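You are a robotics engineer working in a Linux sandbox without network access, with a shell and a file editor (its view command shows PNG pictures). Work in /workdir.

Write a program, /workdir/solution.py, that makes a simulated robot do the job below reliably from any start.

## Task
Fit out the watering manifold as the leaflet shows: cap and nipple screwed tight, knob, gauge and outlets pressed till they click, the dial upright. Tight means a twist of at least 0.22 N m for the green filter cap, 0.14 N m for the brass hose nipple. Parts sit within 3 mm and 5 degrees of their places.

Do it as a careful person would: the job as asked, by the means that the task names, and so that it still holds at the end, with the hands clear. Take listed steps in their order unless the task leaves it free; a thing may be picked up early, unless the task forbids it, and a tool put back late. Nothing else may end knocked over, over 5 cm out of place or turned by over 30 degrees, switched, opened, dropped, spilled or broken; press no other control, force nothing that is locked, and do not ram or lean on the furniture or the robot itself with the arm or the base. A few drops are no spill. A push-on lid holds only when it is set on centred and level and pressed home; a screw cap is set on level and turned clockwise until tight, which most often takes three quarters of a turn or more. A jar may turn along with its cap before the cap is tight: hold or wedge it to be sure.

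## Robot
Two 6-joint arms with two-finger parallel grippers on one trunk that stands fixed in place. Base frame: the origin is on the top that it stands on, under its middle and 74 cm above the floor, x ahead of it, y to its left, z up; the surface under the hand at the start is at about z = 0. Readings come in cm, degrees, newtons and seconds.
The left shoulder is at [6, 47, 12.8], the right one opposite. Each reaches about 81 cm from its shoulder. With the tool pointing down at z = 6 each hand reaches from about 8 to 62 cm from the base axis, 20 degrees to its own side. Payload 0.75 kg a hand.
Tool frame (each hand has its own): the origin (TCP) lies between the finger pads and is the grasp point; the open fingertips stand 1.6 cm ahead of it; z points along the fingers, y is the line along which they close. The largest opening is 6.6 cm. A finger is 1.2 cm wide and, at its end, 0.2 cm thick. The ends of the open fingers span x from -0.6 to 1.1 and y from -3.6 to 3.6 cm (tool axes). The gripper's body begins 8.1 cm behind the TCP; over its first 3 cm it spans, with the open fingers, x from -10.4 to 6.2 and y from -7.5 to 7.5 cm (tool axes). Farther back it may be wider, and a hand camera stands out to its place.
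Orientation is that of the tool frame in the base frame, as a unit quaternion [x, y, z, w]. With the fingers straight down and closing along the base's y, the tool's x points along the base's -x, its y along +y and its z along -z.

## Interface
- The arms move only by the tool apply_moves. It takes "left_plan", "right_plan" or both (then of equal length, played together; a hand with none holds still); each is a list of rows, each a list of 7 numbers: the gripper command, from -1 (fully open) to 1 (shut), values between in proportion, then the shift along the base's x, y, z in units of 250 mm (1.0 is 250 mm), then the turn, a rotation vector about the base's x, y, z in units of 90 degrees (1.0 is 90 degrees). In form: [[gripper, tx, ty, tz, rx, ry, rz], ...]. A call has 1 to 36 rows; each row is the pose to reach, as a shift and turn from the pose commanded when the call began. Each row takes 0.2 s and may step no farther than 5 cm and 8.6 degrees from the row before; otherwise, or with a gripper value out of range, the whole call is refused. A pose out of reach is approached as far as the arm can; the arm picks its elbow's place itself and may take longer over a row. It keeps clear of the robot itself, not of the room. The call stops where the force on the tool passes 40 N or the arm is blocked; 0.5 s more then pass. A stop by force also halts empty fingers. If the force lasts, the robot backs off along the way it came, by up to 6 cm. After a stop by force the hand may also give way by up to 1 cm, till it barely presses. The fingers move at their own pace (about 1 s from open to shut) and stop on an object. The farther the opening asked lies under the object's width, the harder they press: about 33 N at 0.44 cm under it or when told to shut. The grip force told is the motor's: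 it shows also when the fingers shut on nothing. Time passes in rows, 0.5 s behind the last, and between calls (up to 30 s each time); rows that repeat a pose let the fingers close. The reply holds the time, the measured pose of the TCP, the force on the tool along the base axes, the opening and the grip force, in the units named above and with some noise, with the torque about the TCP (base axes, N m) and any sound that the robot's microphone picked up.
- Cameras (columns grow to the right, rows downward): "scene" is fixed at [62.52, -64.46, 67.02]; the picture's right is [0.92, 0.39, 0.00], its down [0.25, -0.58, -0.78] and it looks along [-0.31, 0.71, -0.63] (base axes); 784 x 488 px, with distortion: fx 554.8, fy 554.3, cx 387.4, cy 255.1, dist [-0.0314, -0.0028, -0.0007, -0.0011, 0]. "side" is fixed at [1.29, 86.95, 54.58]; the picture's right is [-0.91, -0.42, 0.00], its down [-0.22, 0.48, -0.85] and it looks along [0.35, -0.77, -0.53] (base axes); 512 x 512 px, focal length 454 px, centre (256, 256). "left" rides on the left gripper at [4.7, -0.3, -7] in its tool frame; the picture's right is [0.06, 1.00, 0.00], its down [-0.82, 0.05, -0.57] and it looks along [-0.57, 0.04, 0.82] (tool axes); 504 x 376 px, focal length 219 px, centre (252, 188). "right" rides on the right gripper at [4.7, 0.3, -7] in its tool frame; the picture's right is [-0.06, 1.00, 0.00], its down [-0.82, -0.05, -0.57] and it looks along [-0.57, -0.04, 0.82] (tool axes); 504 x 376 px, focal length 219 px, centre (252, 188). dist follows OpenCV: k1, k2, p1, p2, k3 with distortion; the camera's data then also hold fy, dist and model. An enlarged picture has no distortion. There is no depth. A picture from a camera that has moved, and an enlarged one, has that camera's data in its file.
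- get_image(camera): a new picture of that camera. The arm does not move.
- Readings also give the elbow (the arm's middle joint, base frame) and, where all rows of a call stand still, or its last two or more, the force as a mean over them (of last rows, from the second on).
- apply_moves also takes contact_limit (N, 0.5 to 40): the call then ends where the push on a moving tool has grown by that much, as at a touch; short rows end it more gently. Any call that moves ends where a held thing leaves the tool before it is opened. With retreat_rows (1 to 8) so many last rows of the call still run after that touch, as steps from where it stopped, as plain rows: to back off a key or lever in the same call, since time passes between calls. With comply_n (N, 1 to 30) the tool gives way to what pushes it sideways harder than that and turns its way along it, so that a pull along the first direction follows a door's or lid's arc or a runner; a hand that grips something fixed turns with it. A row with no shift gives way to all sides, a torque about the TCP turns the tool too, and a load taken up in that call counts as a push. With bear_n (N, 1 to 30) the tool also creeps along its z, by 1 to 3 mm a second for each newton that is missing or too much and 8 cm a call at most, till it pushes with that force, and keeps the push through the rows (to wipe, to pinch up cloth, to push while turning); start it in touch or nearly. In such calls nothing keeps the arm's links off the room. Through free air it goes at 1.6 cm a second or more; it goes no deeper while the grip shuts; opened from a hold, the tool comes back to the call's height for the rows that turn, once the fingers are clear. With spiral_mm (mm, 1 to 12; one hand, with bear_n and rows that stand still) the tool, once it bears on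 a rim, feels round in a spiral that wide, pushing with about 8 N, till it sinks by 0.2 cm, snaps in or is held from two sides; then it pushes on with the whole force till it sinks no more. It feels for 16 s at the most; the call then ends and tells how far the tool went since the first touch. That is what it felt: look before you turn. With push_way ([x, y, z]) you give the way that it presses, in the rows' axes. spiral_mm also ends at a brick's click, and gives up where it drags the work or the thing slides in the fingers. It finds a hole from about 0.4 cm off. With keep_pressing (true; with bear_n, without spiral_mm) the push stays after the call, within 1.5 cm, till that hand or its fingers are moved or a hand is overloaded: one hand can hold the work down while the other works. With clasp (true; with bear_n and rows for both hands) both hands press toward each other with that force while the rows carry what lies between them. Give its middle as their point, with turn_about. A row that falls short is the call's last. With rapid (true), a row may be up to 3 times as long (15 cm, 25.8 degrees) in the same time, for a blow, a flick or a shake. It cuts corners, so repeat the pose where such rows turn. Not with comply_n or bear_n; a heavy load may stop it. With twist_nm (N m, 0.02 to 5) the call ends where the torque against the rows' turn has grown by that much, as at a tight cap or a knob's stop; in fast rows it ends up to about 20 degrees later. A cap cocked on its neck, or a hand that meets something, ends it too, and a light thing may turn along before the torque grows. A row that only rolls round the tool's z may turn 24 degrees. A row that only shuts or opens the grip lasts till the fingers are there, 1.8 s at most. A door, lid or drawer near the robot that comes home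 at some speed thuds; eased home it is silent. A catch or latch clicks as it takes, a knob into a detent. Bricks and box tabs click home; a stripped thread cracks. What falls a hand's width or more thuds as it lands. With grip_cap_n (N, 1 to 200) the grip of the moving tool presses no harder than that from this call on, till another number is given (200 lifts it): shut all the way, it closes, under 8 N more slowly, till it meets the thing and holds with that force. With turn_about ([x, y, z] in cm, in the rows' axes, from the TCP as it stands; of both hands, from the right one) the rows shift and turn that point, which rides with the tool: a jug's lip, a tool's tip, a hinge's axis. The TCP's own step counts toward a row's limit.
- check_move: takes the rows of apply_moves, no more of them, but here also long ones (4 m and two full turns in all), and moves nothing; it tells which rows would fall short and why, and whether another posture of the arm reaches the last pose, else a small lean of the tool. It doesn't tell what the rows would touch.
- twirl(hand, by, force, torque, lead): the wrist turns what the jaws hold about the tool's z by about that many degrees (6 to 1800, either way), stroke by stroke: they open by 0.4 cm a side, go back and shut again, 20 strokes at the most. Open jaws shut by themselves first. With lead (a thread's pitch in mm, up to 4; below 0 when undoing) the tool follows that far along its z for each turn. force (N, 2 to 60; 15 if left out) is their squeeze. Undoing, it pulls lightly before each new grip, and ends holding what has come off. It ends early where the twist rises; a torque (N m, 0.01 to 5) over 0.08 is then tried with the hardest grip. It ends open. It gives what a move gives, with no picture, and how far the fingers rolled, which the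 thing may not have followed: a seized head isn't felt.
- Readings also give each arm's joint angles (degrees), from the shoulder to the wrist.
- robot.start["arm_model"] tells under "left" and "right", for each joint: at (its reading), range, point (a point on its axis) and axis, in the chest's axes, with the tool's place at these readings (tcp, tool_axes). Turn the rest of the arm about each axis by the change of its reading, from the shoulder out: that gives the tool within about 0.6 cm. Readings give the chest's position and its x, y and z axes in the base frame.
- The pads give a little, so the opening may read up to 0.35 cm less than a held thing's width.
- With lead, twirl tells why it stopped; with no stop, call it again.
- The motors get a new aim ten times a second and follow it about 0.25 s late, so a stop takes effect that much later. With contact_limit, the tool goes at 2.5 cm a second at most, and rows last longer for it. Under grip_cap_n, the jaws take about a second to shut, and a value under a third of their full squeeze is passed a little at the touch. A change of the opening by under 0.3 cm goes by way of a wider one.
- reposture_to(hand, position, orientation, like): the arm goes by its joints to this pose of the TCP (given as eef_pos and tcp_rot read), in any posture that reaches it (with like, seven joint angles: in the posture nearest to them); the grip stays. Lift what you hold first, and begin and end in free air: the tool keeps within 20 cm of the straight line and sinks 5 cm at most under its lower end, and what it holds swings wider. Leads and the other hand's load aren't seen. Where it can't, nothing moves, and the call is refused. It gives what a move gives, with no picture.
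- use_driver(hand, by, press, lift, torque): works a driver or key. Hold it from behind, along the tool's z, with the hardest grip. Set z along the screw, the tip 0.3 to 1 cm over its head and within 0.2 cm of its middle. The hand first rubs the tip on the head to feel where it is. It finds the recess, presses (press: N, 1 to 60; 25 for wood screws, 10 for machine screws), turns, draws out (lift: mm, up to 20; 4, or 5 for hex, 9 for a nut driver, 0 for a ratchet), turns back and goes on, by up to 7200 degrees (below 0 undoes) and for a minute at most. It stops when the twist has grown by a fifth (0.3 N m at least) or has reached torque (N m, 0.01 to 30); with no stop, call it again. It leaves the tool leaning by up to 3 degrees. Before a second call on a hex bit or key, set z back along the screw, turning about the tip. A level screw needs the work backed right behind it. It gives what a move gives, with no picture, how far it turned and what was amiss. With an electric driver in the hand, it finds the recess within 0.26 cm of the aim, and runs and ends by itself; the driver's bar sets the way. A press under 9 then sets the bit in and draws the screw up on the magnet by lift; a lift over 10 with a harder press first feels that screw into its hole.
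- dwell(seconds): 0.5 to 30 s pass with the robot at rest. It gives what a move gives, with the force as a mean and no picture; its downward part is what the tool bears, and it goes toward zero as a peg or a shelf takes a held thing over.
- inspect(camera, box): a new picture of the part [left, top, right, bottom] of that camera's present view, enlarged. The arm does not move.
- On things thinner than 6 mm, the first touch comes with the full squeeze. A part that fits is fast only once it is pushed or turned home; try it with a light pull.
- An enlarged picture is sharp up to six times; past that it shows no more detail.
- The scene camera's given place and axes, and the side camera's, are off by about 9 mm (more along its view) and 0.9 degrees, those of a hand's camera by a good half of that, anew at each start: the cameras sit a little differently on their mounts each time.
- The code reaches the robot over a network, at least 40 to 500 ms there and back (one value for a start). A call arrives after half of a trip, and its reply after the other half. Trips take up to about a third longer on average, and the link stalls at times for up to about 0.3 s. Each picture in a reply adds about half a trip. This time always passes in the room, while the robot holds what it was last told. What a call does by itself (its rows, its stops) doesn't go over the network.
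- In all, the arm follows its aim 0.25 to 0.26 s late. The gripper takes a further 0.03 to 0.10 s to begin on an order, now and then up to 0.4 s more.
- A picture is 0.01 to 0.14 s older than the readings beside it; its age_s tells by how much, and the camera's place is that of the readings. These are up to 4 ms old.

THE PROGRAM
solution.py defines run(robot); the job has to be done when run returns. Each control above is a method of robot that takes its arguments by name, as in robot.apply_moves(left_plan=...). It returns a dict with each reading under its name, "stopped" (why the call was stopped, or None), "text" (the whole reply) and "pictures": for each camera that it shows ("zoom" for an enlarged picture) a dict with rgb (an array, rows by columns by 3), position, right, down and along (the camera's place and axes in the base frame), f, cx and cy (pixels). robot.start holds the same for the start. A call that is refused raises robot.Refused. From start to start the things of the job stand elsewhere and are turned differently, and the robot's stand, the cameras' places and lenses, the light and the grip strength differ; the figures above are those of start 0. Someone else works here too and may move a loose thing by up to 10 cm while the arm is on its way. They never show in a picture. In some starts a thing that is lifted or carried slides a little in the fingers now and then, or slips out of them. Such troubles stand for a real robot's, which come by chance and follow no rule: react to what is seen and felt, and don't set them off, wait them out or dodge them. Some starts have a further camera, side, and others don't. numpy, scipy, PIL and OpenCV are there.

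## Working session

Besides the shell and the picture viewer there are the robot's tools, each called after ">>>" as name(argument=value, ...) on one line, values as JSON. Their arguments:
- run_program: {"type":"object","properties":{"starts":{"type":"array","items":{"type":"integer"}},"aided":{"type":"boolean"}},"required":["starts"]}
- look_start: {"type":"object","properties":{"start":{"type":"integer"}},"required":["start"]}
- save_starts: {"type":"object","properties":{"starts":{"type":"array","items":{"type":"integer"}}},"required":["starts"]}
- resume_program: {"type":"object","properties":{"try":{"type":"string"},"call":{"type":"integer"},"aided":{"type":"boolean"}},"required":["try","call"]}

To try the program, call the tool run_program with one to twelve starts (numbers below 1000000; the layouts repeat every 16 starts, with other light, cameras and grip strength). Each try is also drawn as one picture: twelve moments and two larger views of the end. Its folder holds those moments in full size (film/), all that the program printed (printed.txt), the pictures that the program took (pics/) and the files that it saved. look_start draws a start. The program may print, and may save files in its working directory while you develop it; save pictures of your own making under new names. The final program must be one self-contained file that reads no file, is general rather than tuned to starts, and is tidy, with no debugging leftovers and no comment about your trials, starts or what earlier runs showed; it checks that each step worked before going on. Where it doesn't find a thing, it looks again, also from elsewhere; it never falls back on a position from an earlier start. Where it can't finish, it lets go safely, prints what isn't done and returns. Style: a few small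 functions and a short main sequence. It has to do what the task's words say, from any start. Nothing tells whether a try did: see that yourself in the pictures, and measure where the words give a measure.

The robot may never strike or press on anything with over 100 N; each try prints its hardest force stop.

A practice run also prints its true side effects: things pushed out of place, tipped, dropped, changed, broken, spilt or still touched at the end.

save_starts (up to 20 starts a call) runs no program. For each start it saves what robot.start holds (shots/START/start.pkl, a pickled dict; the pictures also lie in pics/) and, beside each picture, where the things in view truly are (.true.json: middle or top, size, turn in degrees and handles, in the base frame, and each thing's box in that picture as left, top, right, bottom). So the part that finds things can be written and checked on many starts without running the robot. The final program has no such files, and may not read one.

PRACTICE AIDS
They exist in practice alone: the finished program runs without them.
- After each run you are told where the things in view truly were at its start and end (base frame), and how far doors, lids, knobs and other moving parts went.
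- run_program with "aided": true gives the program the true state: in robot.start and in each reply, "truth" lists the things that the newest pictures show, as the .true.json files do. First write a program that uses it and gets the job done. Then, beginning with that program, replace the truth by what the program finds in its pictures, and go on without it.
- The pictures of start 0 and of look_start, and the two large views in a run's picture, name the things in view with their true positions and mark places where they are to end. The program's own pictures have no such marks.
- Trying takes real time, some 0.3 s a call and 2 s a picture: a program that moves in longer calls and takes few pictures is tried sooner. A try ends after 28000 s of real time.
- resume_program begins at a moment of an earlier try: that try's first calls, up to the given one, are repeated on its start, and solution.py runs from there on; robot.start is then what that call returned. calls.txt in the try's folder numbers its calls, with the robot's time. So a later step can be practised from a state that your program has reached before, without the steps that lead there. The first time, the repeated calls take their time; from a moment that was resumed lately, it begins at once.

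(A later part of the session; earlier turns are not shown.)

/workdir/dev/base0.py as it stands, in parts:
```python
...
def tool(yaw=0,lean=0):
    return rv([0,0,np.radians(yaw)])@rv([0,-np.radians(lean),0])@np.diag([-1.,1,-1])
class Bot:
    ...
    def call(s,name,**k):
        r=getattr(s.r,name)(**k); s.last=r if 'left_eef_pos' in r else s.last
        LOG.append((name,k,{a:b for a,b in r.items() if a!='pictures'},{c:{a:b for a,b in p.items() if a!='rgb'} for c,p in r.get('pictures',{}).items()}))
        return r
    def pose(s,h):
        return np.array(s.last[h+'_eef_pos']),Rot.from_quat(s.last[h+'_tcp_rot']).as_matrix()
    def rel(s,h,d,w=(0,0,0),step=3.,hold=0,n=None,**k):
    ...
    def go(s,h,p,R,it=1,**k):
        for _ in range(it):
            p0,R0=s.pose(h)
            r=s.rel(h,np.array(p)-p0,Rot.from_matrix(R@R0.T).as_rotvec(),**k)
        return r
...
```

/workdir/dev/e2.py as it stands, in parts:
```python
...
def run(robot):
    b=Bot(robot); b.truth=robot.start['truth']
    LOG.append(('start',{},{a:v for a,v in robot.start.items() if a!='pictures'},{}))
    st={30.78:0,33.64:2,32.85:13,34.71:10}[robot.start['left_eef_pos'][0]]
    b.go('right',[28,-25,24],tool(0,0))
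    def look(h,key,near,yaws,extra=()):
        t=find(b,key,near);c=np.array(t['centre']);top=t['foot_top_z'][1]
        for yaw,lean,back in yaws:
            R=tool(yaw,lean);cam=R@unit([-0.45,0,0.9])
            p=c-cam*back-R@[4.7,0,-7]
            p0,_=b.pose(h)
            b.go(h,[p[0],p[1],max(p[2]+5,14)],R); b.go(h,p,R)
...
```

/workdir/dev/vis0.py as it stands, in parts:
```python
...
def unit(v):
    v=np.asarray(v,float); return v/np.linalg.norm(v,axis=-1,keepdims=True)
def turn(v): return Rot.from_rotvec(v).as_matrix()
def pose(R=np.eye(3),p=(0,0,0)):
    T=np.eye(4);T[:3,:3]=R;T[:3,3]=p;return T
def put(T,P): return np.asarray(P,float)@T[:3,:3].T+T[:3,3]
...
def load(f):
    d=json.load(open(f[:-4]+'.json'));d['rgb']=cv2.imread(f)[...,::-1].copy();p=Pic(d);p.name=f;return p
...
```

View /workdir/tmp/a.png

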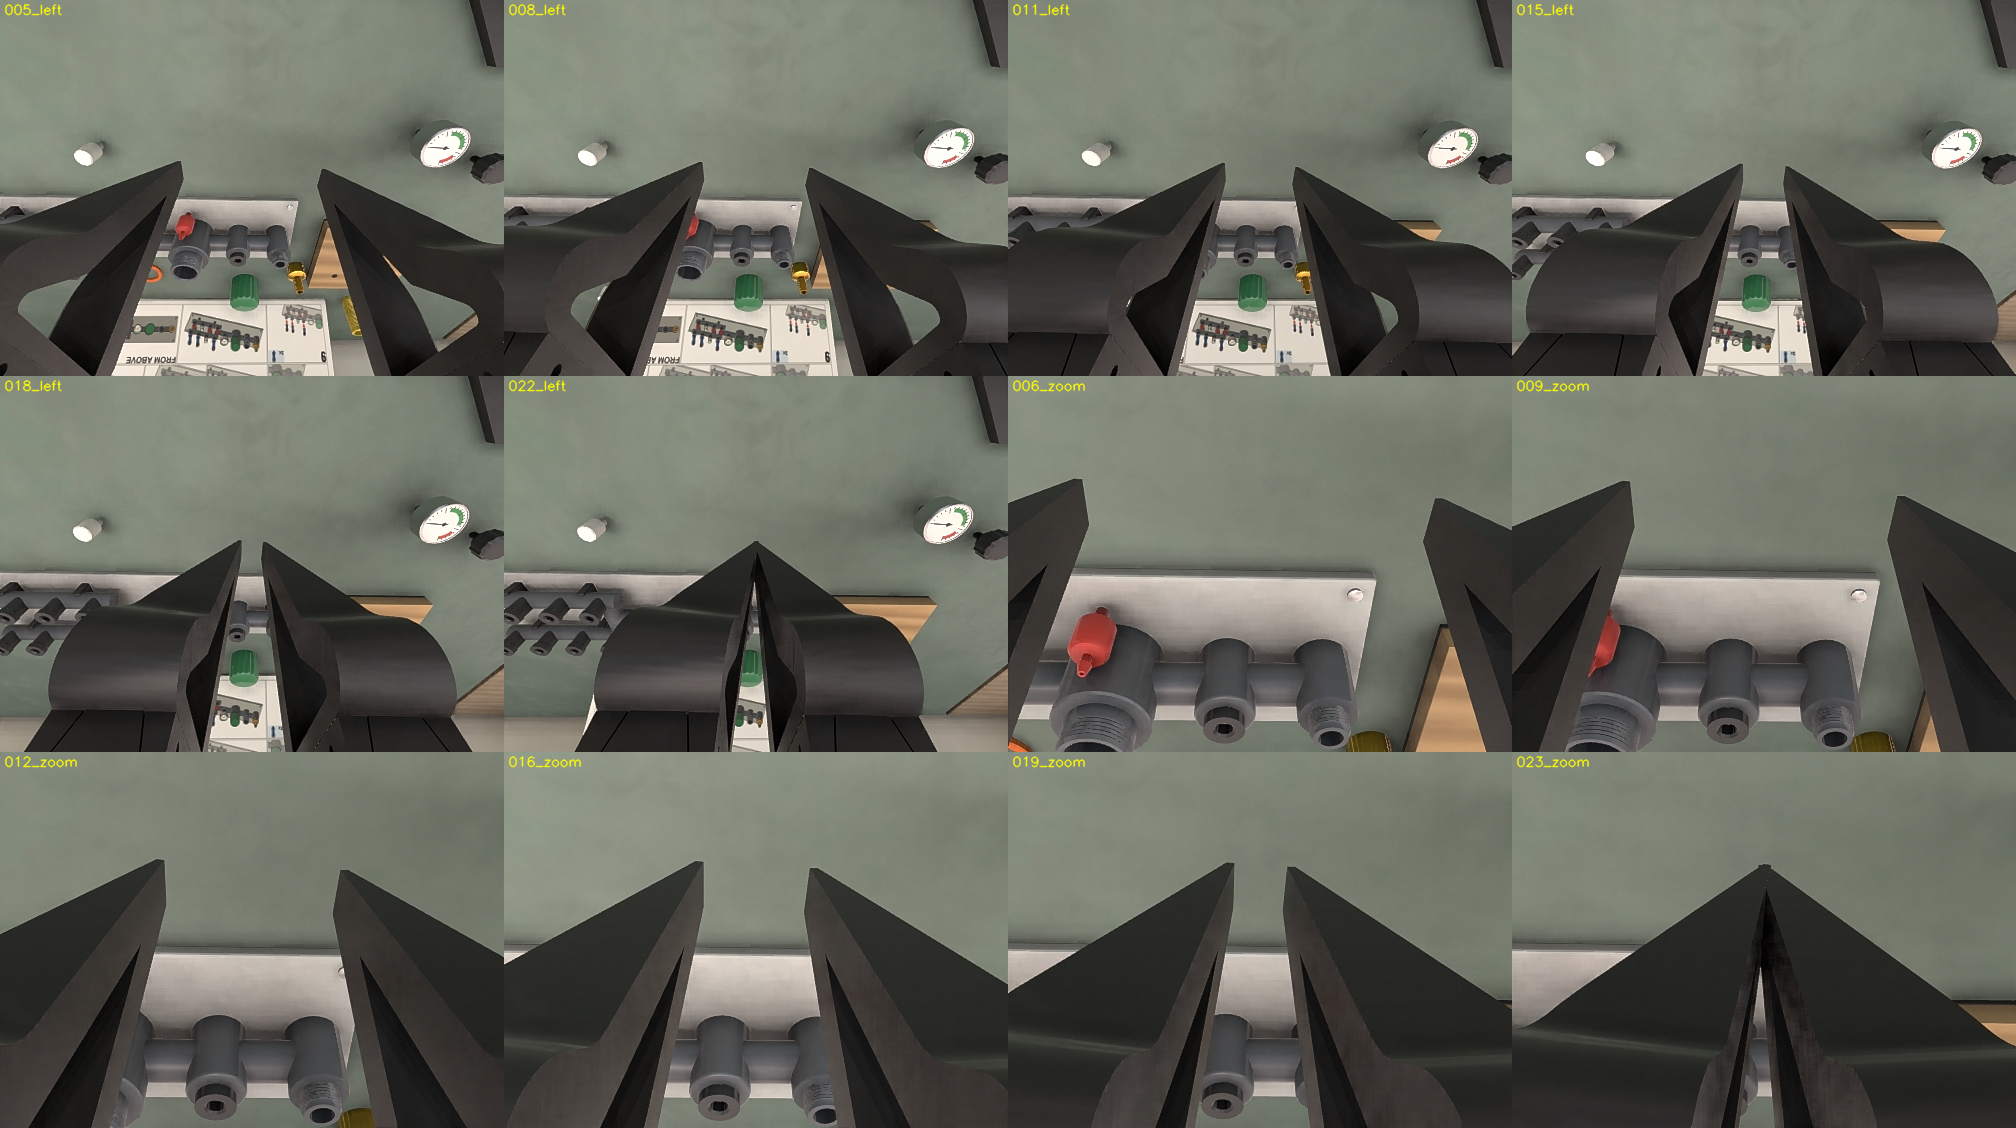

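```bash
cd /workdir/dev; export OMP_NUM_THREADS=1 OPENBLAS_NUM_THREADS=1; cat > kin0.py <<'EOF'
from vis0 import *
JO=[0,1,3,4,5,6]
class Kin:
    def __init__(s,m,chest):
        s.at=np.radians(m['at'])[JO];s.ax=unit(np.array(m['axis'])[JO]);s.pt=np.array(m['point'])[JO]+chest
        u,_,vt=np.linalg.svd(np.array(m['tool_axes']).T);s.T0=pose(u@vt,np.array(m['tcp'])+chest)
    def fk(s,q):
        T=np.eye(4);A=[];P=[]
        for a,p,d in zip(s.ax,s.pt,q-s.at):
            A.append(T[:3,:3]@a);P.append(put(T,p));R=turn(a*d);T=T@pose(R,p-R@p)
        T=T@s.T0;A=np.array(A)
        return T,np.c_[A,np.cross(A,T[:3,3]-P)].T
    def ik(s,G,q):
        for _ in range(20):
            T,J=s.fk(q);e=np.r_[Rot.from_matrix(G[:3,:3]@T[:3,:3].T).as_rotvec(),G[:3,3]-T[:3,3]]
            q=q+np.linalg.solve(J,e)
            if np.abs(e).max()<1e-6: break
        return q
def rd(r,h): return pose(Rot.from_quat(r[h+'_tcp_rot']).as_matrix(),r[h+'_eef_pos'])
EOF
cat > t3.py <<'EOF'
from kin0 import *
import sys
np.set_printoptions(precision=2,suppress=True,linewidth=200)
for run,h in (('005_start0','left'),('005_start1','left'),('006_start2','left')):
    L=pickle.load(open(f'../runs/{run}/log.pkl','rb'));s=L[0][2]
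    K=Kin(s['arm_model'][h],np.array([0,0,12.8]));C=rd(s,h);q0=K.at
    print(run)
    for name,k,r,_ in L[1:]:
        if name=='apply_moves' and h+'_plan' in k:
            row=np.array(k[h+'_plan'][-1]);C=pose(turn(row[4:]*np.pi/2)@C[:3,:3],C[:3,3]+row[1:4]*25)
            qr=np.radians(r[h+'_joint angles'])[JO];q=K.ik(rd(r,h),qr);c=K.ik(C,q)
            print('e',np.degrees(c-q),'dq',np.degrees(q-q0).round(0),'q',np.degrees(q).round(0),'chk',np.abs(np.degrees(q-qr)).max().round(2),(C-rd(r,h))[:3,3],r[h+'_force'],r['stopped'] or '');q0=q
EOF
python3 t3.py | cut -c1-230
```

```text
005_start0
e [ 0.26  0.46  0.64  0.01 -0.77  0.26] dq [ -3.   3.  15.   0. -18.  -3.] q [47.  8. 95.  0. 76. 47.] chk 0.09 [-0.15 -0.11 -0.64] [0.3, -0.1, 2.2] 
e [ 0.3  -0.23  0.1  -0.27 -0.39  0.15] dq [-9. -2.  6.  0. -2. -9.] q [ 37.   6. 101.   0.  74.  38.] chk 0.07 [ 0.   -0.14  0.1 ] [6.9, -4.7, 1.5] 
e [ 0.07  0.12 -0.34 -0.26 -0.01  0.34] dq [ 10.  17. -27.  -0.   8.  10.] q [48. 24. 74. -0. 82. 47.] chk 0.06 [ 0.12 -0.09  0.08] [-7.0, 6.9, -2.8] 
e [-0.09  0.51 -1.   -0.    0.49  0.25] dq [  8.  14. -24.  -0.  10.   8.] q [56. 38. 50. -0. 92. 56.] chk 0.17 [ 0.16 -0.09  0.05] [-7.7, 10.6, -3.2] 
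e [ 0.17 -1.96  1.48 -0.93 -1.74  0.21] dq [ -5. -11.  21.   1.  -7. -95.] q [ 51.  27.  70.   1.  85. -39.] chk 0.05 [0.12 0.14 0.86] [7.9, -10.4, 0.3] 
e [ 0.39 -1.52  1.5  -1.08 -1.88  0.42] dq [ -9. -17.  23.  -0.  -9.  -9.] q [ 42.  10.  93.   0.  77. -48.] chk 0.06 [-0.01  0.13  0.31] [6.3, -6.6, 1.7] 
e [ 0.52  0.55 -1.37 -0.92  0.69  0.92] dq [ 10.  13. -19.  -2.   6.  54.] q [51. 23. 74. -1. 82.  6.] chk 0.1 [ 0.13 -0.34  0.27] [-6.1, 6.6, -2.1] 
e [-0.57 -1.01  0.25  0.8  -0.28 -0.71] dq [-6. -8. 14.  0. -3. 85.] q [45. 15. 88. -1. 79. 90.] chk 0.11 [0.07 0.13 0.61] [7.2, -6.9, 0.7] 
e [ 0.12 -0.59  0.1  -0.25 -0.18 -0.13] dq [ 10. -13.  22. -22. -23. -24.] q [ 55.   2. 109. -23.  56.  66.] chk 0.05 [-0.01 -0.04  0.39] [4.3, -6.9, 0.0] 
e [ 0.05  0.42 -1.14  0.07  0.88  0.06] dq [ 12.  17. -22.  -3.   9.   9.] q [ 67.  19.  87. -26.  65.  75.] chk 0.18 [ 0.08 -0.21  0.25] [-3.2, 8.4, -1.8] 
e [ 0.34  0.53 -1.2  -1.38  0.07  1.32] dq [-13.   0.   2.  30. -17. -83.] q [54. 19. 89.  4. 48. -8.] chk 0.13 [ 0.34 -0.4   0.25] [-4.8, 6.7, -0.3] 
005_start1
e [-0.17  0.75 -0.55 -0.13 -0.01 -0.15] dq [ -5.  11.  12.   0. -24.  -5.] q [55. 22. 76.  0. 82. 55.] chk 0.06 [ 0.3  -0.1  -0.32] [1.1, -0.9, 3.6] 
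e [ 0.01 -0.33 -1.01 -0.19  0.54 -0.18] dq [-8. -4.  8. -0. -3. -8.] q [47. 18. 85.  0. 78. 47.] chk 0.04 [ 0.23 -0.16  0.77] [7.8, -8.2, 1.3] 
e [-0.03  0.85 -1.86 -0.28  0.8   0.39] dq [  7.  24. -43.  -0.  18.   6.] q [54. 42. 42.  0. 96. 53.] chk 0.07 [ 0.27 -0.15  0.16] [-8.8, 10.0, -2.8] 
e [   3.79 -710.84 1427.54   -1.2  -716.31    3.23] dq [  3.  14. -25.  -0.  12.   3.] q [ 57.  55.  17.  -0. 108.  56.] chk 0.17 [-0.98 -5.8  -0.22] [-5.5, 8.1, -1.5] 
e [  4.68  14.75 -29.57  -1.2   12.47   4.62] dq [ -0.  -9.  21.   1.  -9. -89.] q [ 56.  46.  37.   1.  99. -33.] chk 0.06 [-1.24 -6.11  1.18] [12.0, -17.1, 3.6] 
e [  6.05   7.71 -13.39  -1.8    3.68   6.54] dq [ -6. -24.  37.  -0. -16.  -7.] q [ 50.  22.  75.   1.  83. -40.] chk 0.03 [-1.12 -6.07  0.49] [7.7, -9.2, 1.7] 
e [  184.55   603.6  -1484.57   719.02   160.71   184.81] dq [  7.  21. -36.  -2.  15.  52.] q [57. 43. 38. -2. 98. 12.] chk 0.17 [-1.08 -6.37 -0.22] [-8.3, 13.6, -3.6] 
e [  4.54   9.69 -18.     1.06   7.25   5.35] dq [ -5. -15.  29.   0. -12.  86.] q [52. 29. 67. -1. 86. 97.] chk 0.07 [-1.17 -5.95  0.68] [9.2, -11.8, 0.9] 
e [  4.68   8.94 -14.64   0.02   6.51   2.79] dq [ 10. -13.  23. -22. -23. -27.] q [ 62.  16.  91. -23.  64.  71.] chk 0.09 [-1.15 -6.03  0.46] [5.4, -8.1, -0.2] 
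e [  3.01  29.64 -56.14  -0.3   25.83  -7.29] dq [  9.  20. -32.  -1.  14.   3.] q [ 71.  36.  59. -24.  77.  74.] chk 0.07 [-0.95 -6.43  0.03] [-3.7, 10.6, -2.5] 
e [  4.48  15.86 -28.85  -2.86  12.38   5.48] dq [-11.  -1.   4.  25. -19. -74.] q [60. 35. 62.  0. 59. -0.] chk 0.12 [-1.04 -6.5   0.05] [-6.4, 9.9, -0.9] 
006_start2
e [-0.14  0.65 -0.35 -0.16 -0.09 -0.44] dq [-12.   4.  20.   0. -25. -12.] q [ 27.   4. 102.   0.  74.  27.] chk 0.09 [ 0.26  0.03 -0.24] [0.4, -1.2, 3.5] 
e [-0.1   0.96 -0.53 -0.12  0.13 -0.16] dq [ -0.   5.   7.  -0. -11.  -1.] q [ 26.   9. 109.  -0.  63.  26.] chk 0.12 [ 0.21  0.01 -0.38] [0.6, -0.6, 3.3] 
e [ 0.19 -0.74 -0.65 -0.87 -0.08  0.42] dq [ -2.  -2.  -7.   0.  11. -62.] q [ 24.   6. 102.   0.  74. -36.] chk 0.08 [0.39 0.01 0.8 ] [0.4, -1.1, -4.8] 
e [ 0.35  0.48  0.33 -1.07 -1.26  1.08] dq [ -0.   1.   6.  -0. -10.  -0.] q [ 24.   8. 107.   0.  64. -36.] chk 0.09 [ 0.24  0.   -0.47] [0.9, 0.0, 2.5] 
e [-0.1   0.4  -0.65  0.72  0.   -0.2 ] dq [  4.   0.  -9.  -1.  11. 124.] q [28.  8. 98. -1. 75. 88.] chk 0.07 [ 0.21 -0.31  0.05] [-5.9, 4.2, -2.0] 
e [-0.1   0.6  -0.06  0.82 -0.63 -0.9 ] dq [  0.   3.   7.   1. -11.   0.] q [ 28.  11. 105.   0.  64.  88.] chk 0.1 [ 0.1  -0.26 -0.37] [0.2, -0.3, 2.6] 
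e [-0.17 -0.98 -0.53  0.68  0.03 -0.39] dq [ 0. -3. -9.  0. 14. -0.] q [28.  8. 96.  0. 78. 88.] chk 0.1 [ 0.12 -0.19  0.94] [0.5, -0.6, -4.6] 
e [ 0.2   0.33 -0.95 -0.53  0.03  0.39] dq [-24.   9. -10.   1. -19. -85.] q [ 3. 16. 86.  1. 59.  3.] chk 0.09 [ 0.42 -0.04  0.31] [-8.3, -0.2, -0.7] 
e [ 0.31  0.58 -0.56 -0.69  0.14  0.83] dq [  1.   5.   9.  -3. -17.   2.] q [ 4. 22. 95. -2. 42.  5.] chk 0.15 [ 0.2  -0.12 -0.2 ] [0.5, 0.4, 2.7] 
e [ 0.67 -1.03  0.02 -3.25 -0.06  3.3 ] dq [  1. -16.  18.  -9. -25.   9.] q [  5.   6. 113. -11.  18.  14.] chk 0.28 [ 0.03 -0.25  0.95] [8.7, 0.3, -0.3] 
e [ 0.37  0.42 -0.07  0.1   0.5  -1.59] dq [  1.   8.   7. -97. -13.  99.] q [   5.   14.  121. -108.    4.  114.] chk 0.19 [ 0.01 -0.15 -0.27] [-0.4, 1.3, -0.5] 
e [ 0.28 -0.88 -1.   -1.16  0.87  1.53] dq [  0.  -8.  -4.  90.   9. -93.] q [  6.   6. 116. -18.  13.  21.] chk 0.42 [ 0.33 -0.09  1.27] [0.5, 0.3, -5.0] 
e [ 0.19  0.55 -1.53 -0.74  0.66  0.07] dq [ 34.  22. -52.  19.  73. -41.] q [ 40.  28.  65.   1.  86. -20.] chk 0.1 [ 0.34 -0.16  0.33] [-8.4, 7.1, -2.6] 
e [ 0.41  0.76 -0.59 -0.95 -0.23  0.37] dq [  0.   3.   8.  -1. -10.  -0.] q [ 40.  31.  73.   0.  76. -20.] chk 0.07 [ 0.21 -0.22 -0.36] [-0.2, -0.8, 3.0] 
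e [ 0.06 -0.79 -0.12 -0.32 -0.6   0.28] dq [ -9. -21.  26.  19. -22. -28.] q [ 31.  11.  99.  19.  53. -49.] chk 0.16 [ 0.24 -0.06  0.74] [7.9, -4.3, 0.7] 
e [-0.    0.64 -0.18 -0.64 -0.94  0.55] dq [-0.  1.  6.  4. -9. -6.] q [ 30.  12. 105.  23.  45. -54.] chk 0.13 [ 0.41  0.03 -0.37] [0.3, -1.0, 2.6] 
e [ 0.32 -1.   -0.97 -1.18 -0.17  1.16] dq [-0. -4. -8. -4. 13.  6.] q [ 30.   8.  97.  20.  57. -48.] chk 0.11 [ 0.36 -0.12  1.31] [0.9, -1.1, -4.8] 
e [ 0.52 -0.44  0.35 -0.83 -0.14  0.7 ] dq [ 32. -16.  16. -21.  17.  51.] q [ 62.  -7. 113.  -1.  74.   2.] chk 0.04 [-0.07  0.12  0.07] [3.2, -5.6, 0.7] 
e [ 0.22  0.94  0.07 -0.32 -0.63  0.44] dq [  0.   4.  10.   0. -14.   0.] q [ 62.  -3. 123.  -1.  59.   2.] chk 0.12 [ 0.02 -0.1  -0.53] [0.1, -0.7, 3.4] 
e [ 0.82  0.26  0.36 -1.3  -1.55  2.11] dq [-11. -34.  26.  24. -27. -37.] q [ 51. -37. 149.  23.  33. -35.] chk 0.05 [ 0.12 -0.12 -0.17] [2.2, -2.7, 3.0] 
e [ 0.62  1.61  0.06  3.3  -1.58 -2.31] dq [  0.  13.  11.  46. -20. -48.] q [ 52. -24. 160.  69.  13. -83.] chk 0.89 [ 0.17  0.01 -0.58] [2.2, 0.1, 1.4] 
e [-0.12  0.37 -0.8  -0.78 -0.21  0.32] dq [  1. -13.  -9. -46.  17.  50.] q [ 52. -38. 151.  22.  30. -33.] chk 0.25 [ 0.42 -0.21  0.38] [-0.1, 0.1, -4.9] 
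e [ 0.75  0.65 -0.51 -1.15 -0.24  1.43] dq [-69.  21. -27. -22.  42.  15.] q [-16. -17. 124.   1.  72. -17.] chk 0.08 [ 0.33  0.14 -0.03] [-3.9, -1.4, -3.4] 
e [ 0.53  1.47 -0.06 -0.65 -1.1   0.84] dq [ -0.  10.  11.  -1. -21.   2.] q [-16.  -7. 136.  -1.  51. -15.] chk 0.1 [ 0.22 -0.01 -0.64] [0.8, 0.4, 3.0] 
e [ 1.48  1.13  0.3  -2.83 -0.61  3.32] dq [  7. -46.  20. -10. -13.  32.] q [ -9. -53. 156. -11.  39.  17.] chk 0.2 [ 0.16  0.03 -0.39] [3.7, 1.2, 2.6] 
e [  0.26   2.98   0.12 -14.32  -0.23  13.82] dq [  2.  20.  15. -63. -29.  67.] q [ -7. -33. 171. -74.   9.  85.] chk 1.16 [ 0.07 -0.04 -0.67] [0.7, -0.5, 1.1] 
e [ 0.08  1.14 -0.65 -0.54 -0.5   0.66] dq [  0. -18. -10.  58.  24. -61.] q [ -7. -51. 160. -17.  33.  24.] chk 0.09 [0.4  0.08 0.17] [1.3, 1.3, -4.0] 
```

```bash
cd /workdir; cat > dev/e3.py <<'EOF'
sys.path.insert(0,'/workdir/dev')
from kin0 import Kin,rd,JO,pose,turn
def run(robot):
    b=Bot(robot);h='left'
    st={30.78:0,33.64:2,32.85:13,34.71:10,26.08:1}[robot.start['left_eef_pos'][0]]
    K=Kin(robot.start['arm_model'][h],np.array([0,0,12.8]))
    C=rd(robot.start,h);out=[];rng=np.random.default_rng(st)
    b.go('right',[28,-25,24],tool(0,0))
    def send(Ts,tag):
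        nonlocal C
        rows=[[-1,*((T[:3,3]-C[:3,3])/25),*(Rot.from_matrix(T[:3,:3]@C[:3,:3].T).as_rotvec()/(np.pi/2))] for T in Ts]
        r=b.call('apply_moves',left_plan=[[float(x) for x in w] for w in rows]);C=Ts[-1]
        q=K.ik(rd(r,h),np.radians(r[h+'_joint angles'])[JO]);c=K.ik(C,q)
        out.append((tag,np.degrees(c),np.degrees(q),r[h+'_force'],r['time_s']));return c,q
    def line(G,n):
        w=Rot.from_matrix(G[:3,:3]@C[:3,:3].T).as_rotvec()
        return [pose(turn(w*t)@C[:3,:3],C[:3,3]+(G[:3,3]-C[:3,3])*t) for t in np.arange(1,n+1)/n]
    for G in (pose(tool(0,0),[36,22,17]),pose(tool(-50,20),[40,5,17])):
        c0,q=send(line(G,12),'go')
        for i in range(3): c,q=send([C]*(1+4*i),'hold')
        c=c0
        for i in range(14):
            c1=c0+np.radians(rng.choice([-1,1],6)*np.array([1.2,2,2,2,2,2]))*(1 if i<8 else .6)
            n=(8,3)[i%2]
            c,q=send([K.fk(c+(c1-c)*t)[0] for t in np.arange(1,n+1)/n],f'joint{n}')
            if i%4==0: send([C]*3,'hold')
        for i in range(12):
            c1=c0+np.radians(rng.uniform(-1.5,1.5,6));a=np.radians([.5,1.2,1.1,1.2,1.1,1])*np.array([1,1,-1,1,1,1])
            pat=([1,-.8,.6,-.4,.2,0],[1.5,-1.3,1.1,-.9,.7,-.5,.3,0],[1,1,-.8,-.8,.6,.6,-.4,-.4,0])[i%3]
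            c,q=send([K.fk(c1+a*k)[0] for k in pat],f'dith{i%3}')
    pickle.dump(out,open('out.pkl','wb'))
EOF
cat dev/base0.py dev/e3.py > solution.py
```

```text
(no output)
```

>>> run_program(starts=[0,2,13])

```text
start 0: the program ran to its end; ended at 132 s after 69 calls; force stops 0; side effects: none; picture: runs/007_start0/film.png
truly, at the start (base frame, cm): yellow filter screen middle [55.2, 41.6, 2.9], turned 117.0 degrees; orange seal ring middle [46.7, 6.3, 0.3], turned -47.0 degrees; green filter cap middle [49.6, 22.1, 2.0], turned -143.0 degrees; brass hose nipple middle [45.3, 30.2, 2.1], turned -180.0 degrees; black tap knob middle [25.1, 47.2, 1.7], turned -12.0 degrees; pressure gauge middle [22.3, 39.6, 2.0], turned 48.0 degrees; white blanking plug middle [24.5, 6.8, 1.5], turned 36.0 degrees; white blanking plug middle [49.8, -1.1, 1.5], turned -78.0 degrees; red dripper middle [33.2, 15.0, 2.9], turned -123.0 degrees; red dripper middle [29.1, -34.9, 2.1], turned -47.0 degrees; red dripper middle [17.1, -5.9, 2.1], turned -129.0 degrees; blue mister middle [37.2, -25.4, 4.2], turned -92.0 degrees; blue mister middle [42.6, -20.0, 4.2], turned -92.0 degrees; blue mister middle [42.4, -25.6, 4.2], turned -92.0 degrees; outlet block middle [34.7, -22.5, 0.9], turned -92.0 degrees; fitting block middle [41.5, 39.5, 0.9], turned -90.0 degrees
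truly, at the end (base frame, cm): yellow filter screen middle [55.2, 41.6, 2.9], turned 117.0 degrees; orange seal ring middle [46.7, 6.3, 0.3], turned -47.0 degrees; green filter cap middle [49.6, 22.1, 2.0], turned -143.0 degrees; brass hose nipple middle [45.3, 30.2, 2.1], turned -180.0 degrees; black tap knob middle [25.1, 47.2, 1.7], turned -12.0 degrees; pressure gauge middle [22.3, 39.6, 2.0], turned 48.0 degrees; white blanking plug middle [24.5, 6.8, 1.5], turned 36.0 degrees; white blanking plug middle [49.8, -1.1, 1.5], turned -78.0 degrees; red dripper middle [33.2, 15.0, 2.9], turned -123.0 degrees; red dripper middle [29.1, -34.9, 2.1], turned -47.0 degrees; red dripper middle [17.1, -5.9, 2.1], turned -129.0 degrees; blue mister middle [37.2, -25.4, 4.2], turned -92.0 degrees; blue mister middle [42.6, -20.0, 4.2], turned -92.0 degrees; blue mister middle [42.4, -25.6, 4.2], turned -92.0 degrees; outlet block middle [34.7, -22.5, 0.9], turned -92.0 degrees; manifold leaflet middle [64.3, 16.1, 13.3], turned -90.0 degrees

start 2: the program ran to its end; ended at 141 s after 69 calls; force stops 0; side effects: none; picture: runs/007_start2/film.png
truly, at the start (base frame, cm): yellow filter screen middle [46.7, 23.5, 2.9], turned -52.0 degrees; orange seal ring middle [31.3, 54.3, 0.3], turned 131.0 degrees; green filter cap middle [21.2, 18.5, 2.0], turned 9.0 degrees; brass hose nipple middle [40.8, 30.4, 2.3], turned -29.0 degrees; black tap knob middle [58.8, 43.9, 1.7], turned -81.0 degrees; pressure gauge middle [44.9, 13.7, 2.0], turned 19.0 degrees; white blanking plug middle [24.6, -7.2, 1.5], turned 123.0 degrees; white blanking plug middle [22.4, -1.2, 1.5], turned -33.0 degrees; red dripper middle [47.5, -1.2, 2.1], turned 32.0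 degrees; red dripper middle [14.2, -5.2, 2.1], turned 145.0 degrees; red dripper middle [24.0, -13.0, 2.1], turned -163.0 degrees; blue mister middle [41.0, -25.8, 4.2], turned -88.0 degrees; blue mister middle [46.0, -20.1, 4.2], turned -88.0 degrees; blue mister middle [46.2, -25.7, 4.2], turned -88.0 degrees; outlet block middle [38.3, -23.1, 0.9], turned -88.0 degrees; fitting block middle [39.2, 38.0, 0.9], turned -89.0 degrees
truly, at the end (base frame, cm): yellow filter screen middle [46.7, 23.5, 2.9], turned -52.0 degrees; orange seal ring middle [31.3, 54.3, 0.3], turned 131.0 degrees; green filter cap middle [21.2, 18.5, 2.0], turned 9.0 degrees; brass hose nipple middle [40.8, 30.4, 2.3], turned -29.0 degrees; black tap knob middle [58.8, 43.9, 1.7], turned -81.0 degrees; pressure gauge middle [44.9, 13.7, 2.0], turned 19.0 degrees; white blanking plug middle [24.6, -7.2, 1.5], turned 123.0 degrees; white blanking plug middle [22.4, -1.2, 1.5], turned -33.0 degrees; red dripper middle [47.5, -1.2, 2.1], turned 32.0 degrees; red dripper middle [14.2, -5.2, 2.1], turned 145.0 degrees; red dripper middle [24.0, -13.0, 2.1], turned -163.0 degrees; blue mister middle [41.0, -25.8, 4.2], turned -88.0 degrees; blue mister middle [46.0, -20.1, 4.2], turned -88.0 degrees; blue mister middle [46.2, -25.7, 4.2], turned -88.0 degrees; manifold leaflet middle [63.0, 11.5, 13.3], turned -90.0 degrees; outlet block middle [38.3, -23.1, 0.9], turned -88.0 degrees

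start 13: the program ran to its end; ended at 125 s after 69 calls; force stops 0; side effects: none; picture: runs/007_start13/film.png
truly, at the start (base frame, cm): yellow filter screen middle [22.3, 16.0, 2.9], turned 13.0 degrees; orange seal ring middle [22.1, 0.4, 0.3], turned 35.0 degrees; green filter cap middle [45.8, 14.1, 2.4], turned -99.0 degrees; brass hose nipple middle [28.6, 12.2, 2.1], turned -86.0 degrees; black tap knob middle [46.5, 26.0, 1.7], turned -17.0 degrees; pressure gauge middle [18.8, 37.7, 2.0], turned 19.0 degrees; white blanking plug middle [48.0, -31.5, 1.5], turned 40.0 degrees; white blanking plug middle [34.6, -36.0, 1.5], turned -157.0 degrees; red dripper middle [31.5, -2.0, 2.9], turned 156.0 degrees; red dripper middle [16.9, 7.1, 2.1], turned -132.0 degrees; red dripper middle [22.5, -9.3, 2.1], turned -4.0 degrees; blue mister middle [42.4, -22.6, 4.2], turned -86.0 degrees; blue mister middle [47.2, -16.7, 4.2], turned -86.0 degrees; blue mister middle [47.6, -22.3, 4.2], turned -86.0 degrees; outlet block middle [39.6, -20.0, 0.9], turned -86.0 degrees; manifold leaflet middle [62.5, 10.1, 13.3], turned -92.0 degrees
truly, at the end (base frame, cm): yellow filter screen middle [22.3, 16.0, 2.9], turned 13.0 degrees; orange seal ring middle [22.1, 0.4, 0.3], turned 35.0 degrees; green filter cap middle [45.8, 14.1, 2.4], turned -99.0 degrees; brass hose nipple middle [28.6, 12.2, 2.1], turned -86.0 degrees; black tap knob middle [46.5, 26.0, 1.7], turned -17.0 degrees; pressure gauge middle [18.8, 37.7, 2.0], turned 19.0 degrees; white blanking plug middle [48.0, -31.5, 1.5], turned 40.0 degrees; white blanking plug middle [34.6, -36.0, 1.5], turned -157.0 degrees; red dripper middle [31.5, -2.0, 2.9], turned 156.0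 degrees; red dripper middle [16.9, 7.1, 2.1], turned -132.0 degrees; red dripper middle [22.5, -9.3, 2.1], turned -4.0 degrees; blue mister middle [42.4, -22.6, 4.2], turned -86.0 degrees; blue mister middle [47.2, -16.7, 4.2], turned -86.0 degrees; blue mister middle [47.6, -22.3, 4.2], turned -86.0 degrees; manifold leaflet middle [62.5, 10.1, 13.3], turned -92.0 degrees; outlet block middle [39.6, -20.0, 0.9], turned -86.0 degrees
```

```bash
cd /workdir; python3 -c "
import pickle,numpy as np
np.set_printoptions(precision=2,suppress=True,linewidth=200,floatmode='fixed',sign=' ')
for s in (0,2):
    o=pickle.load(open(f'runs/007_start{s}/out.pkl','rb'));q0=o[0][2];c0=o[0][1];t0=0
    for tag,c,q,f,t in o[:(68 if s==0 else 34)]:
        print(tag.ljust(7),'e',c-q,'dq',q-q0,round(t-t0,1));q0=q;t0=t
"
```

```text
go      e [-0.10  0.49  0.40  0.04 -0.48  0.12] dq [ 0.00  0.00  0.00  0.00  0.00  0.00] 5.1
hold    e [-0.10  0.48  0.35  0.04 -0.42  0.12] dq [-0.00  0.01  0.05  0.00 -0.06  0.00] 0.9
hold    e [-0.10  0.49  0.24  0.04 -0.32  0.12] dq [-0.00 -0.01  0.11  0.00 -0.10 -0.00] 1.7
hold    e [-0.11  0.40  0.27  0.06 -0.42  0.11] dq [ 0.01  0.09 -0.03 -0.01  0.09  0.01] 2.5
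joint8  e [ 0.26  0.89 -0.17 -0.29  0.06 -0.20] dq [ 0.83  1.51  2.44 -1.65 -2.48 -1.69] 2.3
hold    e [ 0.25  0.90 -0.23 -0.29  0.12 -0.21] dq [ 0.01 -0.00  0.06 -0.00 -0.06  0.01] 1.2
joint3  e [ 0.12 -0.39 -1.12  0.03  0.39  0.48] dq [-2.27 -2.72 -3.11  3.67  3.72  3.31] 1.3
joint8  e [ 0.20  0.82  0.05  0.02  0.13 -0.03] dq [ 2.32  2.79  2.83  0.02  0.26  0.51] 2.3
joint3  e [ 0.18  0.46 -0.73 -0.08 -0.06 -0.19] dq [ 0.02  0.36 -3.22  0.09  0.19 -3.84] 1.3
joint8  e [-0.17  0.38 -0.10 -0.03  0.03  0.15] dq [-2.05  0.09  3.37 -4.05 -0.08  3.66] 2.3
hold    e [-0.19  0.35 -0.08  0.05 -0.03  0.00] dq [ 0.02  0.03 -0.01 -0.08  0.06  0.15] 1.2
joint3  e [ 0.11 -0.83 -0.38  0.16 -0.44 -0.07] dq [ 2.10 -2.82 -3.71  3.89 -3.60  0.07] 1.3
joint8  e [ 0.03 -0.43 -0.33 -0.54  0.32  0.27] dq [-2.32 -0.41 -0.04 -3.30 -0.76 -4.33] 2.3
joint3  e [ 0.06 -0.45 -0.25  0.07  0.17  0.39] dq [-0.02  0.03 -0.08  3.40  4.15  3.88] 1.3
joint8  e [ 0.18  0.99 -0.32 -0.40 -0.14  0.00] dq [ 0.35  1.75  3.26 -2.74 -2.90 -0.41] 2.3
hold    e [ 0.17  0.91 -0.43 -0.31 -0.02 -0.14] dq [ 0.01  0.08  0.11 -0.09 -0.11  0.15] 1.3
joint3  e [ 0.19  0.56 -0.54  0.14 -0.04  0.15] dq [ 1.42  0.36 -2.29  1.95  2.42 -0.29] 1.2
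joint8  e [ 0.10  0.47 -0.23 -0.38  0.02 -0.01] dq [ 0.10  0.09  2.09 -1.88 -0.06 -2.24] 2.3
joint3  e [ 0.11  0.43 -0.32  0.15  0.01  0.23] dq [-0.01  0.03  0.09  1.88 -2.39 -0.24] 1.3
joint8  e [-0.02 -0.68 -0.35 -0.22 -0.05  0.44] dq [-1.31 -1.29  0.03  0.36  0.06  2.19] 2.3
hold    e [ 0.05 -0.54 -0.33 -0.23 -0.04  0.28] dq [-0.07 -0.13 -0.02  0.01 -0.01  0.16] 1.3
joint3  e [ 0.17 -0.54 -0.31 -0.07 -0.05 -0.49] dq [ 1.32 -0.00 -0.02 -0.16  0.01 -1.63] 1.2
dith0   e [ 0.09  0.08 -0.20 -0.18 -0.24  0.17] dq [-0.36  0.09 -1.64  0.08  0.57  0.91] 1.9
dith1   e [-0.02 -0.41  0.13 -0.15 -0.00  0.13] dq [-1.42  1.98  0.85 -1.98  1.71 -1.66] 2.3
dith2   e [ 0.16 -0.13 -0.20  0.09  0.27  0.36] dq [ 0.57 -2.33 -0.68  1.43 -2.21 -0.24] 2.5
dith0   e [ 0.30 -0.03 -0.57 -0.30  0.09  0.28] dq [ 0.06  0.04 -0.71 -0.26  0.38  1.94] 1.9
dith1   e [ 0.05  0.03 -0.00 -0.07 -0.09  0.10] dq [-0.36  2.17  0.26 -1.65  1.17  0.94] 2.2
dith2   e [ 0.15 -0.03 -0.29  0.10  0.11  0.38] dq [ 0.62  0.10  0.69  0.78 -0.23 -0.08] 2.5
dith0   e [ 0.34 -0.46  0.01 -0.16 -0.04  0.22] dq [ 1.34 -1.05  0.48  0.48 -0.12 -0.46] 1.9
dith1   e [ 0.10 -0.24  0.07 -0.14 -0.26  0.05] dq [-1.37  0.60 -0.20  1.28 -1.02 -0.00] 2.3
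dith2   e [-0.11 -0.21 -0.25  0.28  0.42 -0.13] dq [ 1.76  0.67 -1.78 -0.62  1.92  0.86] 2.5
dith0   e [-0.04 -0.40 -0.26 -0.10  0.06 -0.04] dq [-2.41  0.20  2.64  0.26 -1.15 -2.26] 1.9
dith1   e [-0.02 -0.13 -0.20  0.09 -0.01  0.03] dq [ 1.94 -0.42 -1.94 -1.04 -0.04  2.02] 2.2
dith2   e [ 0.29  0.17 -0.74 -0.08  0.22  0.44] dq [-2.59 -0.87  1.59 -1.36  0.60 -3.15] 2.5
go      e [ 0.50  0.43 -1.39 -0.95  0.12  0.54] dq [ 12.52  15.47 -21.24   1.82 -15.42 -37.18] 3.1
hold    e [ 0.51  0.44 -1.47 -1.01  0.35  0.57] dq [-0.01 -0.01  0.08  0.06 -0.23 -0.03] 0.9
hold    e [ 0.50  0.39 -1.26 -1.00  0.18  0.55] dq [ 0.01  0.05 -0.21 -0.01  0.16  0.02] 1.7
hold    e [ 0.46  0.37 -1.21 -0.94  0.26  0.50] dq [ 0.03  0.02 -0.05 -0.07 -0.07  0.05] 2.4
joint8  e [ 0.06  0.27 -0.94 -0.50  0.20  0.72] dq [-0.80  2.10 -2.28  1.56  2.06  1.78] 2.3
hold    e [ 0.09  0.34 -1.07 -0.56  0.41  0.77] dq [-0.02 -0.08  0.14  0.06 -0.21 -0.04] 1.3
joint3  e [ 0.18 -1.75 -0.18 -0.65 -0.36  0.18] dq [-0.10 -1.91 -0.90  0.09  0.77 -3.41] 1.3
joint8  e [ 0.63 -1.10 -0.34 -1.14  0.15  0.79] dq [ 1.96 -0.65  0.16 -3.51 -0.51  3.39] 2.3
joint3  e [ 0.20  0.57 -0.16 -0.84 -0.16  0.56] dq [-1.97  2.33  3.83 -0.29 -3.69 -3.76] 1.2
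joint8  e [ 0.29 -0.17 -0.21 -0.98 -0.39  0.72] dq [-0.09  0.75 -3.95  0.13  0.24 -0.16] 2.3
hold    e [ 0.30 -0.22 -0.12 -0.98 -0.44  0.73] dq [-0.01  0.04 -0.09  0.00  0.05 -0.01] 1.3
joint3  e [ 0.65 -1.31 -0.02 -0.56  0.38  1.22] dq [ 2.04 -2.91  3.90  3.58  3.18  3.50] 1.3
joint8  e [ 0.35  0.16 -0.88 -0.70 -0.28  0.01] dq [ 0.30  2.54 -3.15  0.14 -3.34 -2.79] 2.4
joint3  e [ 0.12 -1.42 -0.56 -0.70 -0.03  0.60] dq [-2.18 -2.42 -0.32 -0.00  3.76  3.42] 1.3
joint8  e [ 0.38  0.25 -0.23 -0.77 -0.02  0.48] dq [ 1.67  1.53  2.87 -3.12 -3.21 -0.68] 2.3
hold    e [ 0.39  0.26 -0.32 -0.78  0.06  0.49] dq [-0.01 -0.01  0.09  0.00 -0.08 -0.01] 1.2
joint3  e [ 0.14  0.32 -1.45 -0.58  0.48  0.33] dq [-1.19 -0.06 -1.27  2.21  1.97 -2.24] 1.3
joint8  e [ 0.35 -1.39 -0.38 -0.79 -0.20  0.47] dq [ 1.22 -0.70 -1.08  0.21  0.68 -0.14] 2.3
joint3  e [ 0.34  0.52 -0.53 -1.00  0.29  0.89] dq [ 0.01  0.50  2.55 -2.19 -0.49  1.98] 1.3
joint8  e [ 0.11 -1.30 -0.92 -0.79 -0.27  0.36] dq [-1.21 -0.58 -2.01 -0.21 -1.84 -1.87] 2.2
hold    e [ 0.19 -1.26 -0.73 -0.89 -0.32  0.51] dq [-0.08 -0.04 -0.19  0.10  0.05 -0.15] 1.3
joint3  e [ 0.23  0.34  0.09 -0.89 -0.06  0.90] dq [-0.05  0.79  1.58 -0.00  2.13  2.01] 1.3
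dith0   e [ 0.36 -1.18 -0.41 -0.76 -0.01  0.44] dq [ 1.93 -0.80  0.39 -0.25 -1.61 -0.95] 1.9
dith1   e [ 0.38  0.02 -0.56 -1.04  0.07  0.81] dq [-1.39  1.35 -0.11  1.03 -0.41  0.93] 2.3
dith2   e [ 0.57 -0.17 -0.87 -0.92  0.12  1.03] dq [ 0.99 -1.20 -0.98  1.94  0.09 -2.26] 2.5
dith0   e [ 0.42 -0.29 -0.48 -0.67  0.10  0.52] dq [ 0.14  1.02  0.58 -0.36  1.85  2.20] 1.8
dith1   e [ 0.19 -0.78 -0.60 -0.73  0.07  0.19] dq [ 0.18 -1.20 -1.47 -0.80 -0.60 -1.41] 2.3
dith2   e [ 0.26 -0.49 -0.54 -0.74  0.15  0.77] dq [-1.47  1.70  1.20 -0.27 -1.65  0.49] 2.5
dith0   e [ 0.32 -0.89 -0.19 -1.04 -0.30  0.89] dq [ 0.32 -2.07  0.91  0.28 -0.11  0.62] 1.9
dith1   e [ 0.34 -0.23 -0.37 -1.04 -0.10  0.62] dq [ 1.35  0.84 -1.81 -1.16  1.80 -1.47] 2.3
dith2   e [ 0.39 -0.31 -0.68 -0.93  0.24  0.96] dq [-1.26  0.12  2.24 -0.45 -0.86  1.31] 2.5
dith0   e [ 0.54 -0.94 -0.84 -1.14  0.10  0.83] dq [-1.35 -0.01 -2.55  2.17 -1.09 -0.92] 1.9
dith1   e [ 0.41 -0.44 -0.29 -0.89 -0.22  0.90] dq [ 2.21 -0.25  2.00 -0.13  2.80 -0.87] 2.2
dith2   e [ 0.35 -0.50 -0.45 -0.96  0.25  1.03] dq [-2.34 -1.14  0.03 -0.33 -1.73 -0.02] 2.5
go      e [ 0.38  0.58 -0.26 -0.12  0.07  0.29] dq [ 0.00  0.00  0.00  0.00  0.00  0.00] 5.2
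hold    e [ 0.33  0.54 -0.26 -0.03  0.05  0.22] dq [ 0.05  0.04  0.00 -0.09  0.03  0.07] 1.0
hold    e [ 0.36  0.56 -0.38 -0.11  0.06  0.26] dq [-0.03 -0.02  0.12  0.07 -0.01 -0.05] 1.8
hold    e [ 0.34  0.57 -0.50 -0.11  0.16  0.25] dq [ 0.02 -0.01  0.11 -0.00 -0.10  0.02] 2.6
joint8  e [ 0.19 -0.73 -0.91 -0.15 -0.01  0.12] dq [ 1.35 -0.70 -1.59 -1.95 -1.83  2.12] 2.3
hold    e [ 0.15 -0.72 -0.84 -0.07 -0.01  0.07] dq [ 0.04 -0.01 -0.07 -0.08  0.00  0.05] 1.5
joint3  e [-0.25 -0.59 -0.44  0.33  0.44 -0.05] dq [-2.00 -0.13 -0.40  3.60  3.55  0.12] 1.4
joint8  e [ 0.30 -0.54  0.03 -0.11  0.08 -0.10] dq [ 1.86 -0.05  3.53 -3.57  0.36 -3.95] 2.4
joint3  e [-0.22  0.32 -0.75  0.15  0.00 -0.11] dq [-1.88  3.14 -3.22  3.74 -3.92  0.01] 1.7
joint8  e [ 0.38 -0.68  0.08 -0.05  0.11  0.13] dq [ 1.80 -3.00  3.18  0.20  3.89 -0.23] 2.4
hold    e [ 0.35 -0.64  0.02 -0.05  0.13  0.10] dq [ 0.03 -0.04  0.05  0.00 -0.01  0.03] 1.4
joint3  e [-0.15  0.57 -0.11  0.15  0.02 -0.06] dq [-1.90  2.79  0.13 -0.20  0.10  4.16] 1.4
joint8  e [-0.16 -0.79 -0.87 -0.10 -0.12 -0.11] dq [ 0.01 -2.64 -3.24 -3.75 -3.86 -3.95] 2.4
joint3  e [-0.03  0.88 -0.08  0.33  0.23 -0.20] dq [ 2.27  2.33  3.21  3.57  3.65  4.08] 1.4
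joint8  e [-0.24 -0.58 -0.90  0.16 -0.05 -0.25] dq [-0.27 -1.74  0.03 -0.63 -2.92 -3.15] 2.4
hold    e [-0.24 -0.51 -0.90  0.14  0.03 -0.24] dq [-0.00 -0.07 -0.01  0.01 -0.09 -0.01] 1.4
joint3  e [-0.15  0.63 -0.80  0.09  0.03  0.08] dq [-0.09  1.26 -0.10 -2.35  0.00 -0.32] 1.4
joint8  e [-0.17 -0.77 -0.74  0.46  0.34 -0.27] dq [ 0.02 -1.00 -2.46  2.03  2.08  2.75] 2.4
joint3  e [-0.34  0.79 -0.23  0.19 -0.04 -0.17] dq [-1.27  0.83  1.89  0.26 -2.02 -2.50] 1.5
joint8  e [ 0.25  0.56 -0.36  0.11  0.09  0.60] dq [ 0.85  0.23  0.13  0.08 -0.13  1.63] 2.3
hold    e [ 0.24  0.57 -0.41  0.11  0.14  0.59] dq [ 0.01 -0.01  0.05  0.00 -0.04  0.01] 1.4
joint3  e [-0.51 -0.81 -0.79  0.21  0.04 -0.37] dq [-0.69 -1.02 -2.01 -0.10  0.09  0.96] 1.6
dith0   e [-0.24  0.12 -0.33  0.08  0.08 -0.23] dq [ 1.44  0.26  1.31 -1.55  1.23 -2.19] 1.9
dith1   e [ 0.01 -0.11 -0.09  0.02 -0.10 -0.10] dq [-2.44 -1.14 -0.21  0.41  1.31  1.72] 2.5
dith2   e [-0.02 -0.24 -0.36  0.06  0.40  0.24] dq [ 0.89  2.93 -0.06  0.89 -1.97 -2.25] 2.6
dith0   e [-0.02 -0.37 -0.33  0.19  0.03 -0.11] dq [-0.64 -2.25 -0.00 -2.10 -0.80  2.26] 2.0
dith1   e [-0.18 -0.16 -0.37  0.22  0.02 -0.17] dq [-0.05  0.60 -0.30  1.49  1.46  0.37] 2.4
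dith2   e [ 0.10 -0.09 -0.66  0.15  0.53  0.11] dq [ 1.67  0.31  0.67 -0.26  0.87 -2.41] 2.6
dith0   e [-0.19 -0.21 -0.40  0.03 -0.16  0.00] dq [ 0.10  0.06 -1.98 -0.52  0.58  1.78] 2.0
dith1   e [ 0.04  0.00 -0.44 -0.03  0.17  0.11] dq [-2.25 -0.99 -0.06  1.65 -2.78 -2.28] 2.6
dith2   e [-0.04 -0.15 -0.44  0.17  0.08 -0.08] dq [ 2.98  0.60  0.92 -2.54  0.93  1.11] 2.6
dith0   e [-0.00 -0.85 -0.00  0.10  0.01 -0.24] dq [-1.41 -0.62 -0.95  0.55  0.22 -0.03] 2.1
dith1   e [-0.01 -0.23 -0.26 -0.03 -0.14  0.07] dq [ 0.27  0.22  2.54  2.39 -0.99 -0.59] 2.4
dith2   e [-0.01  0.10 -0.56  0.19  0.10  0.12] dq [-0.15  1.13 -2.23 -2.55  0.95  1.33] 2.6
```

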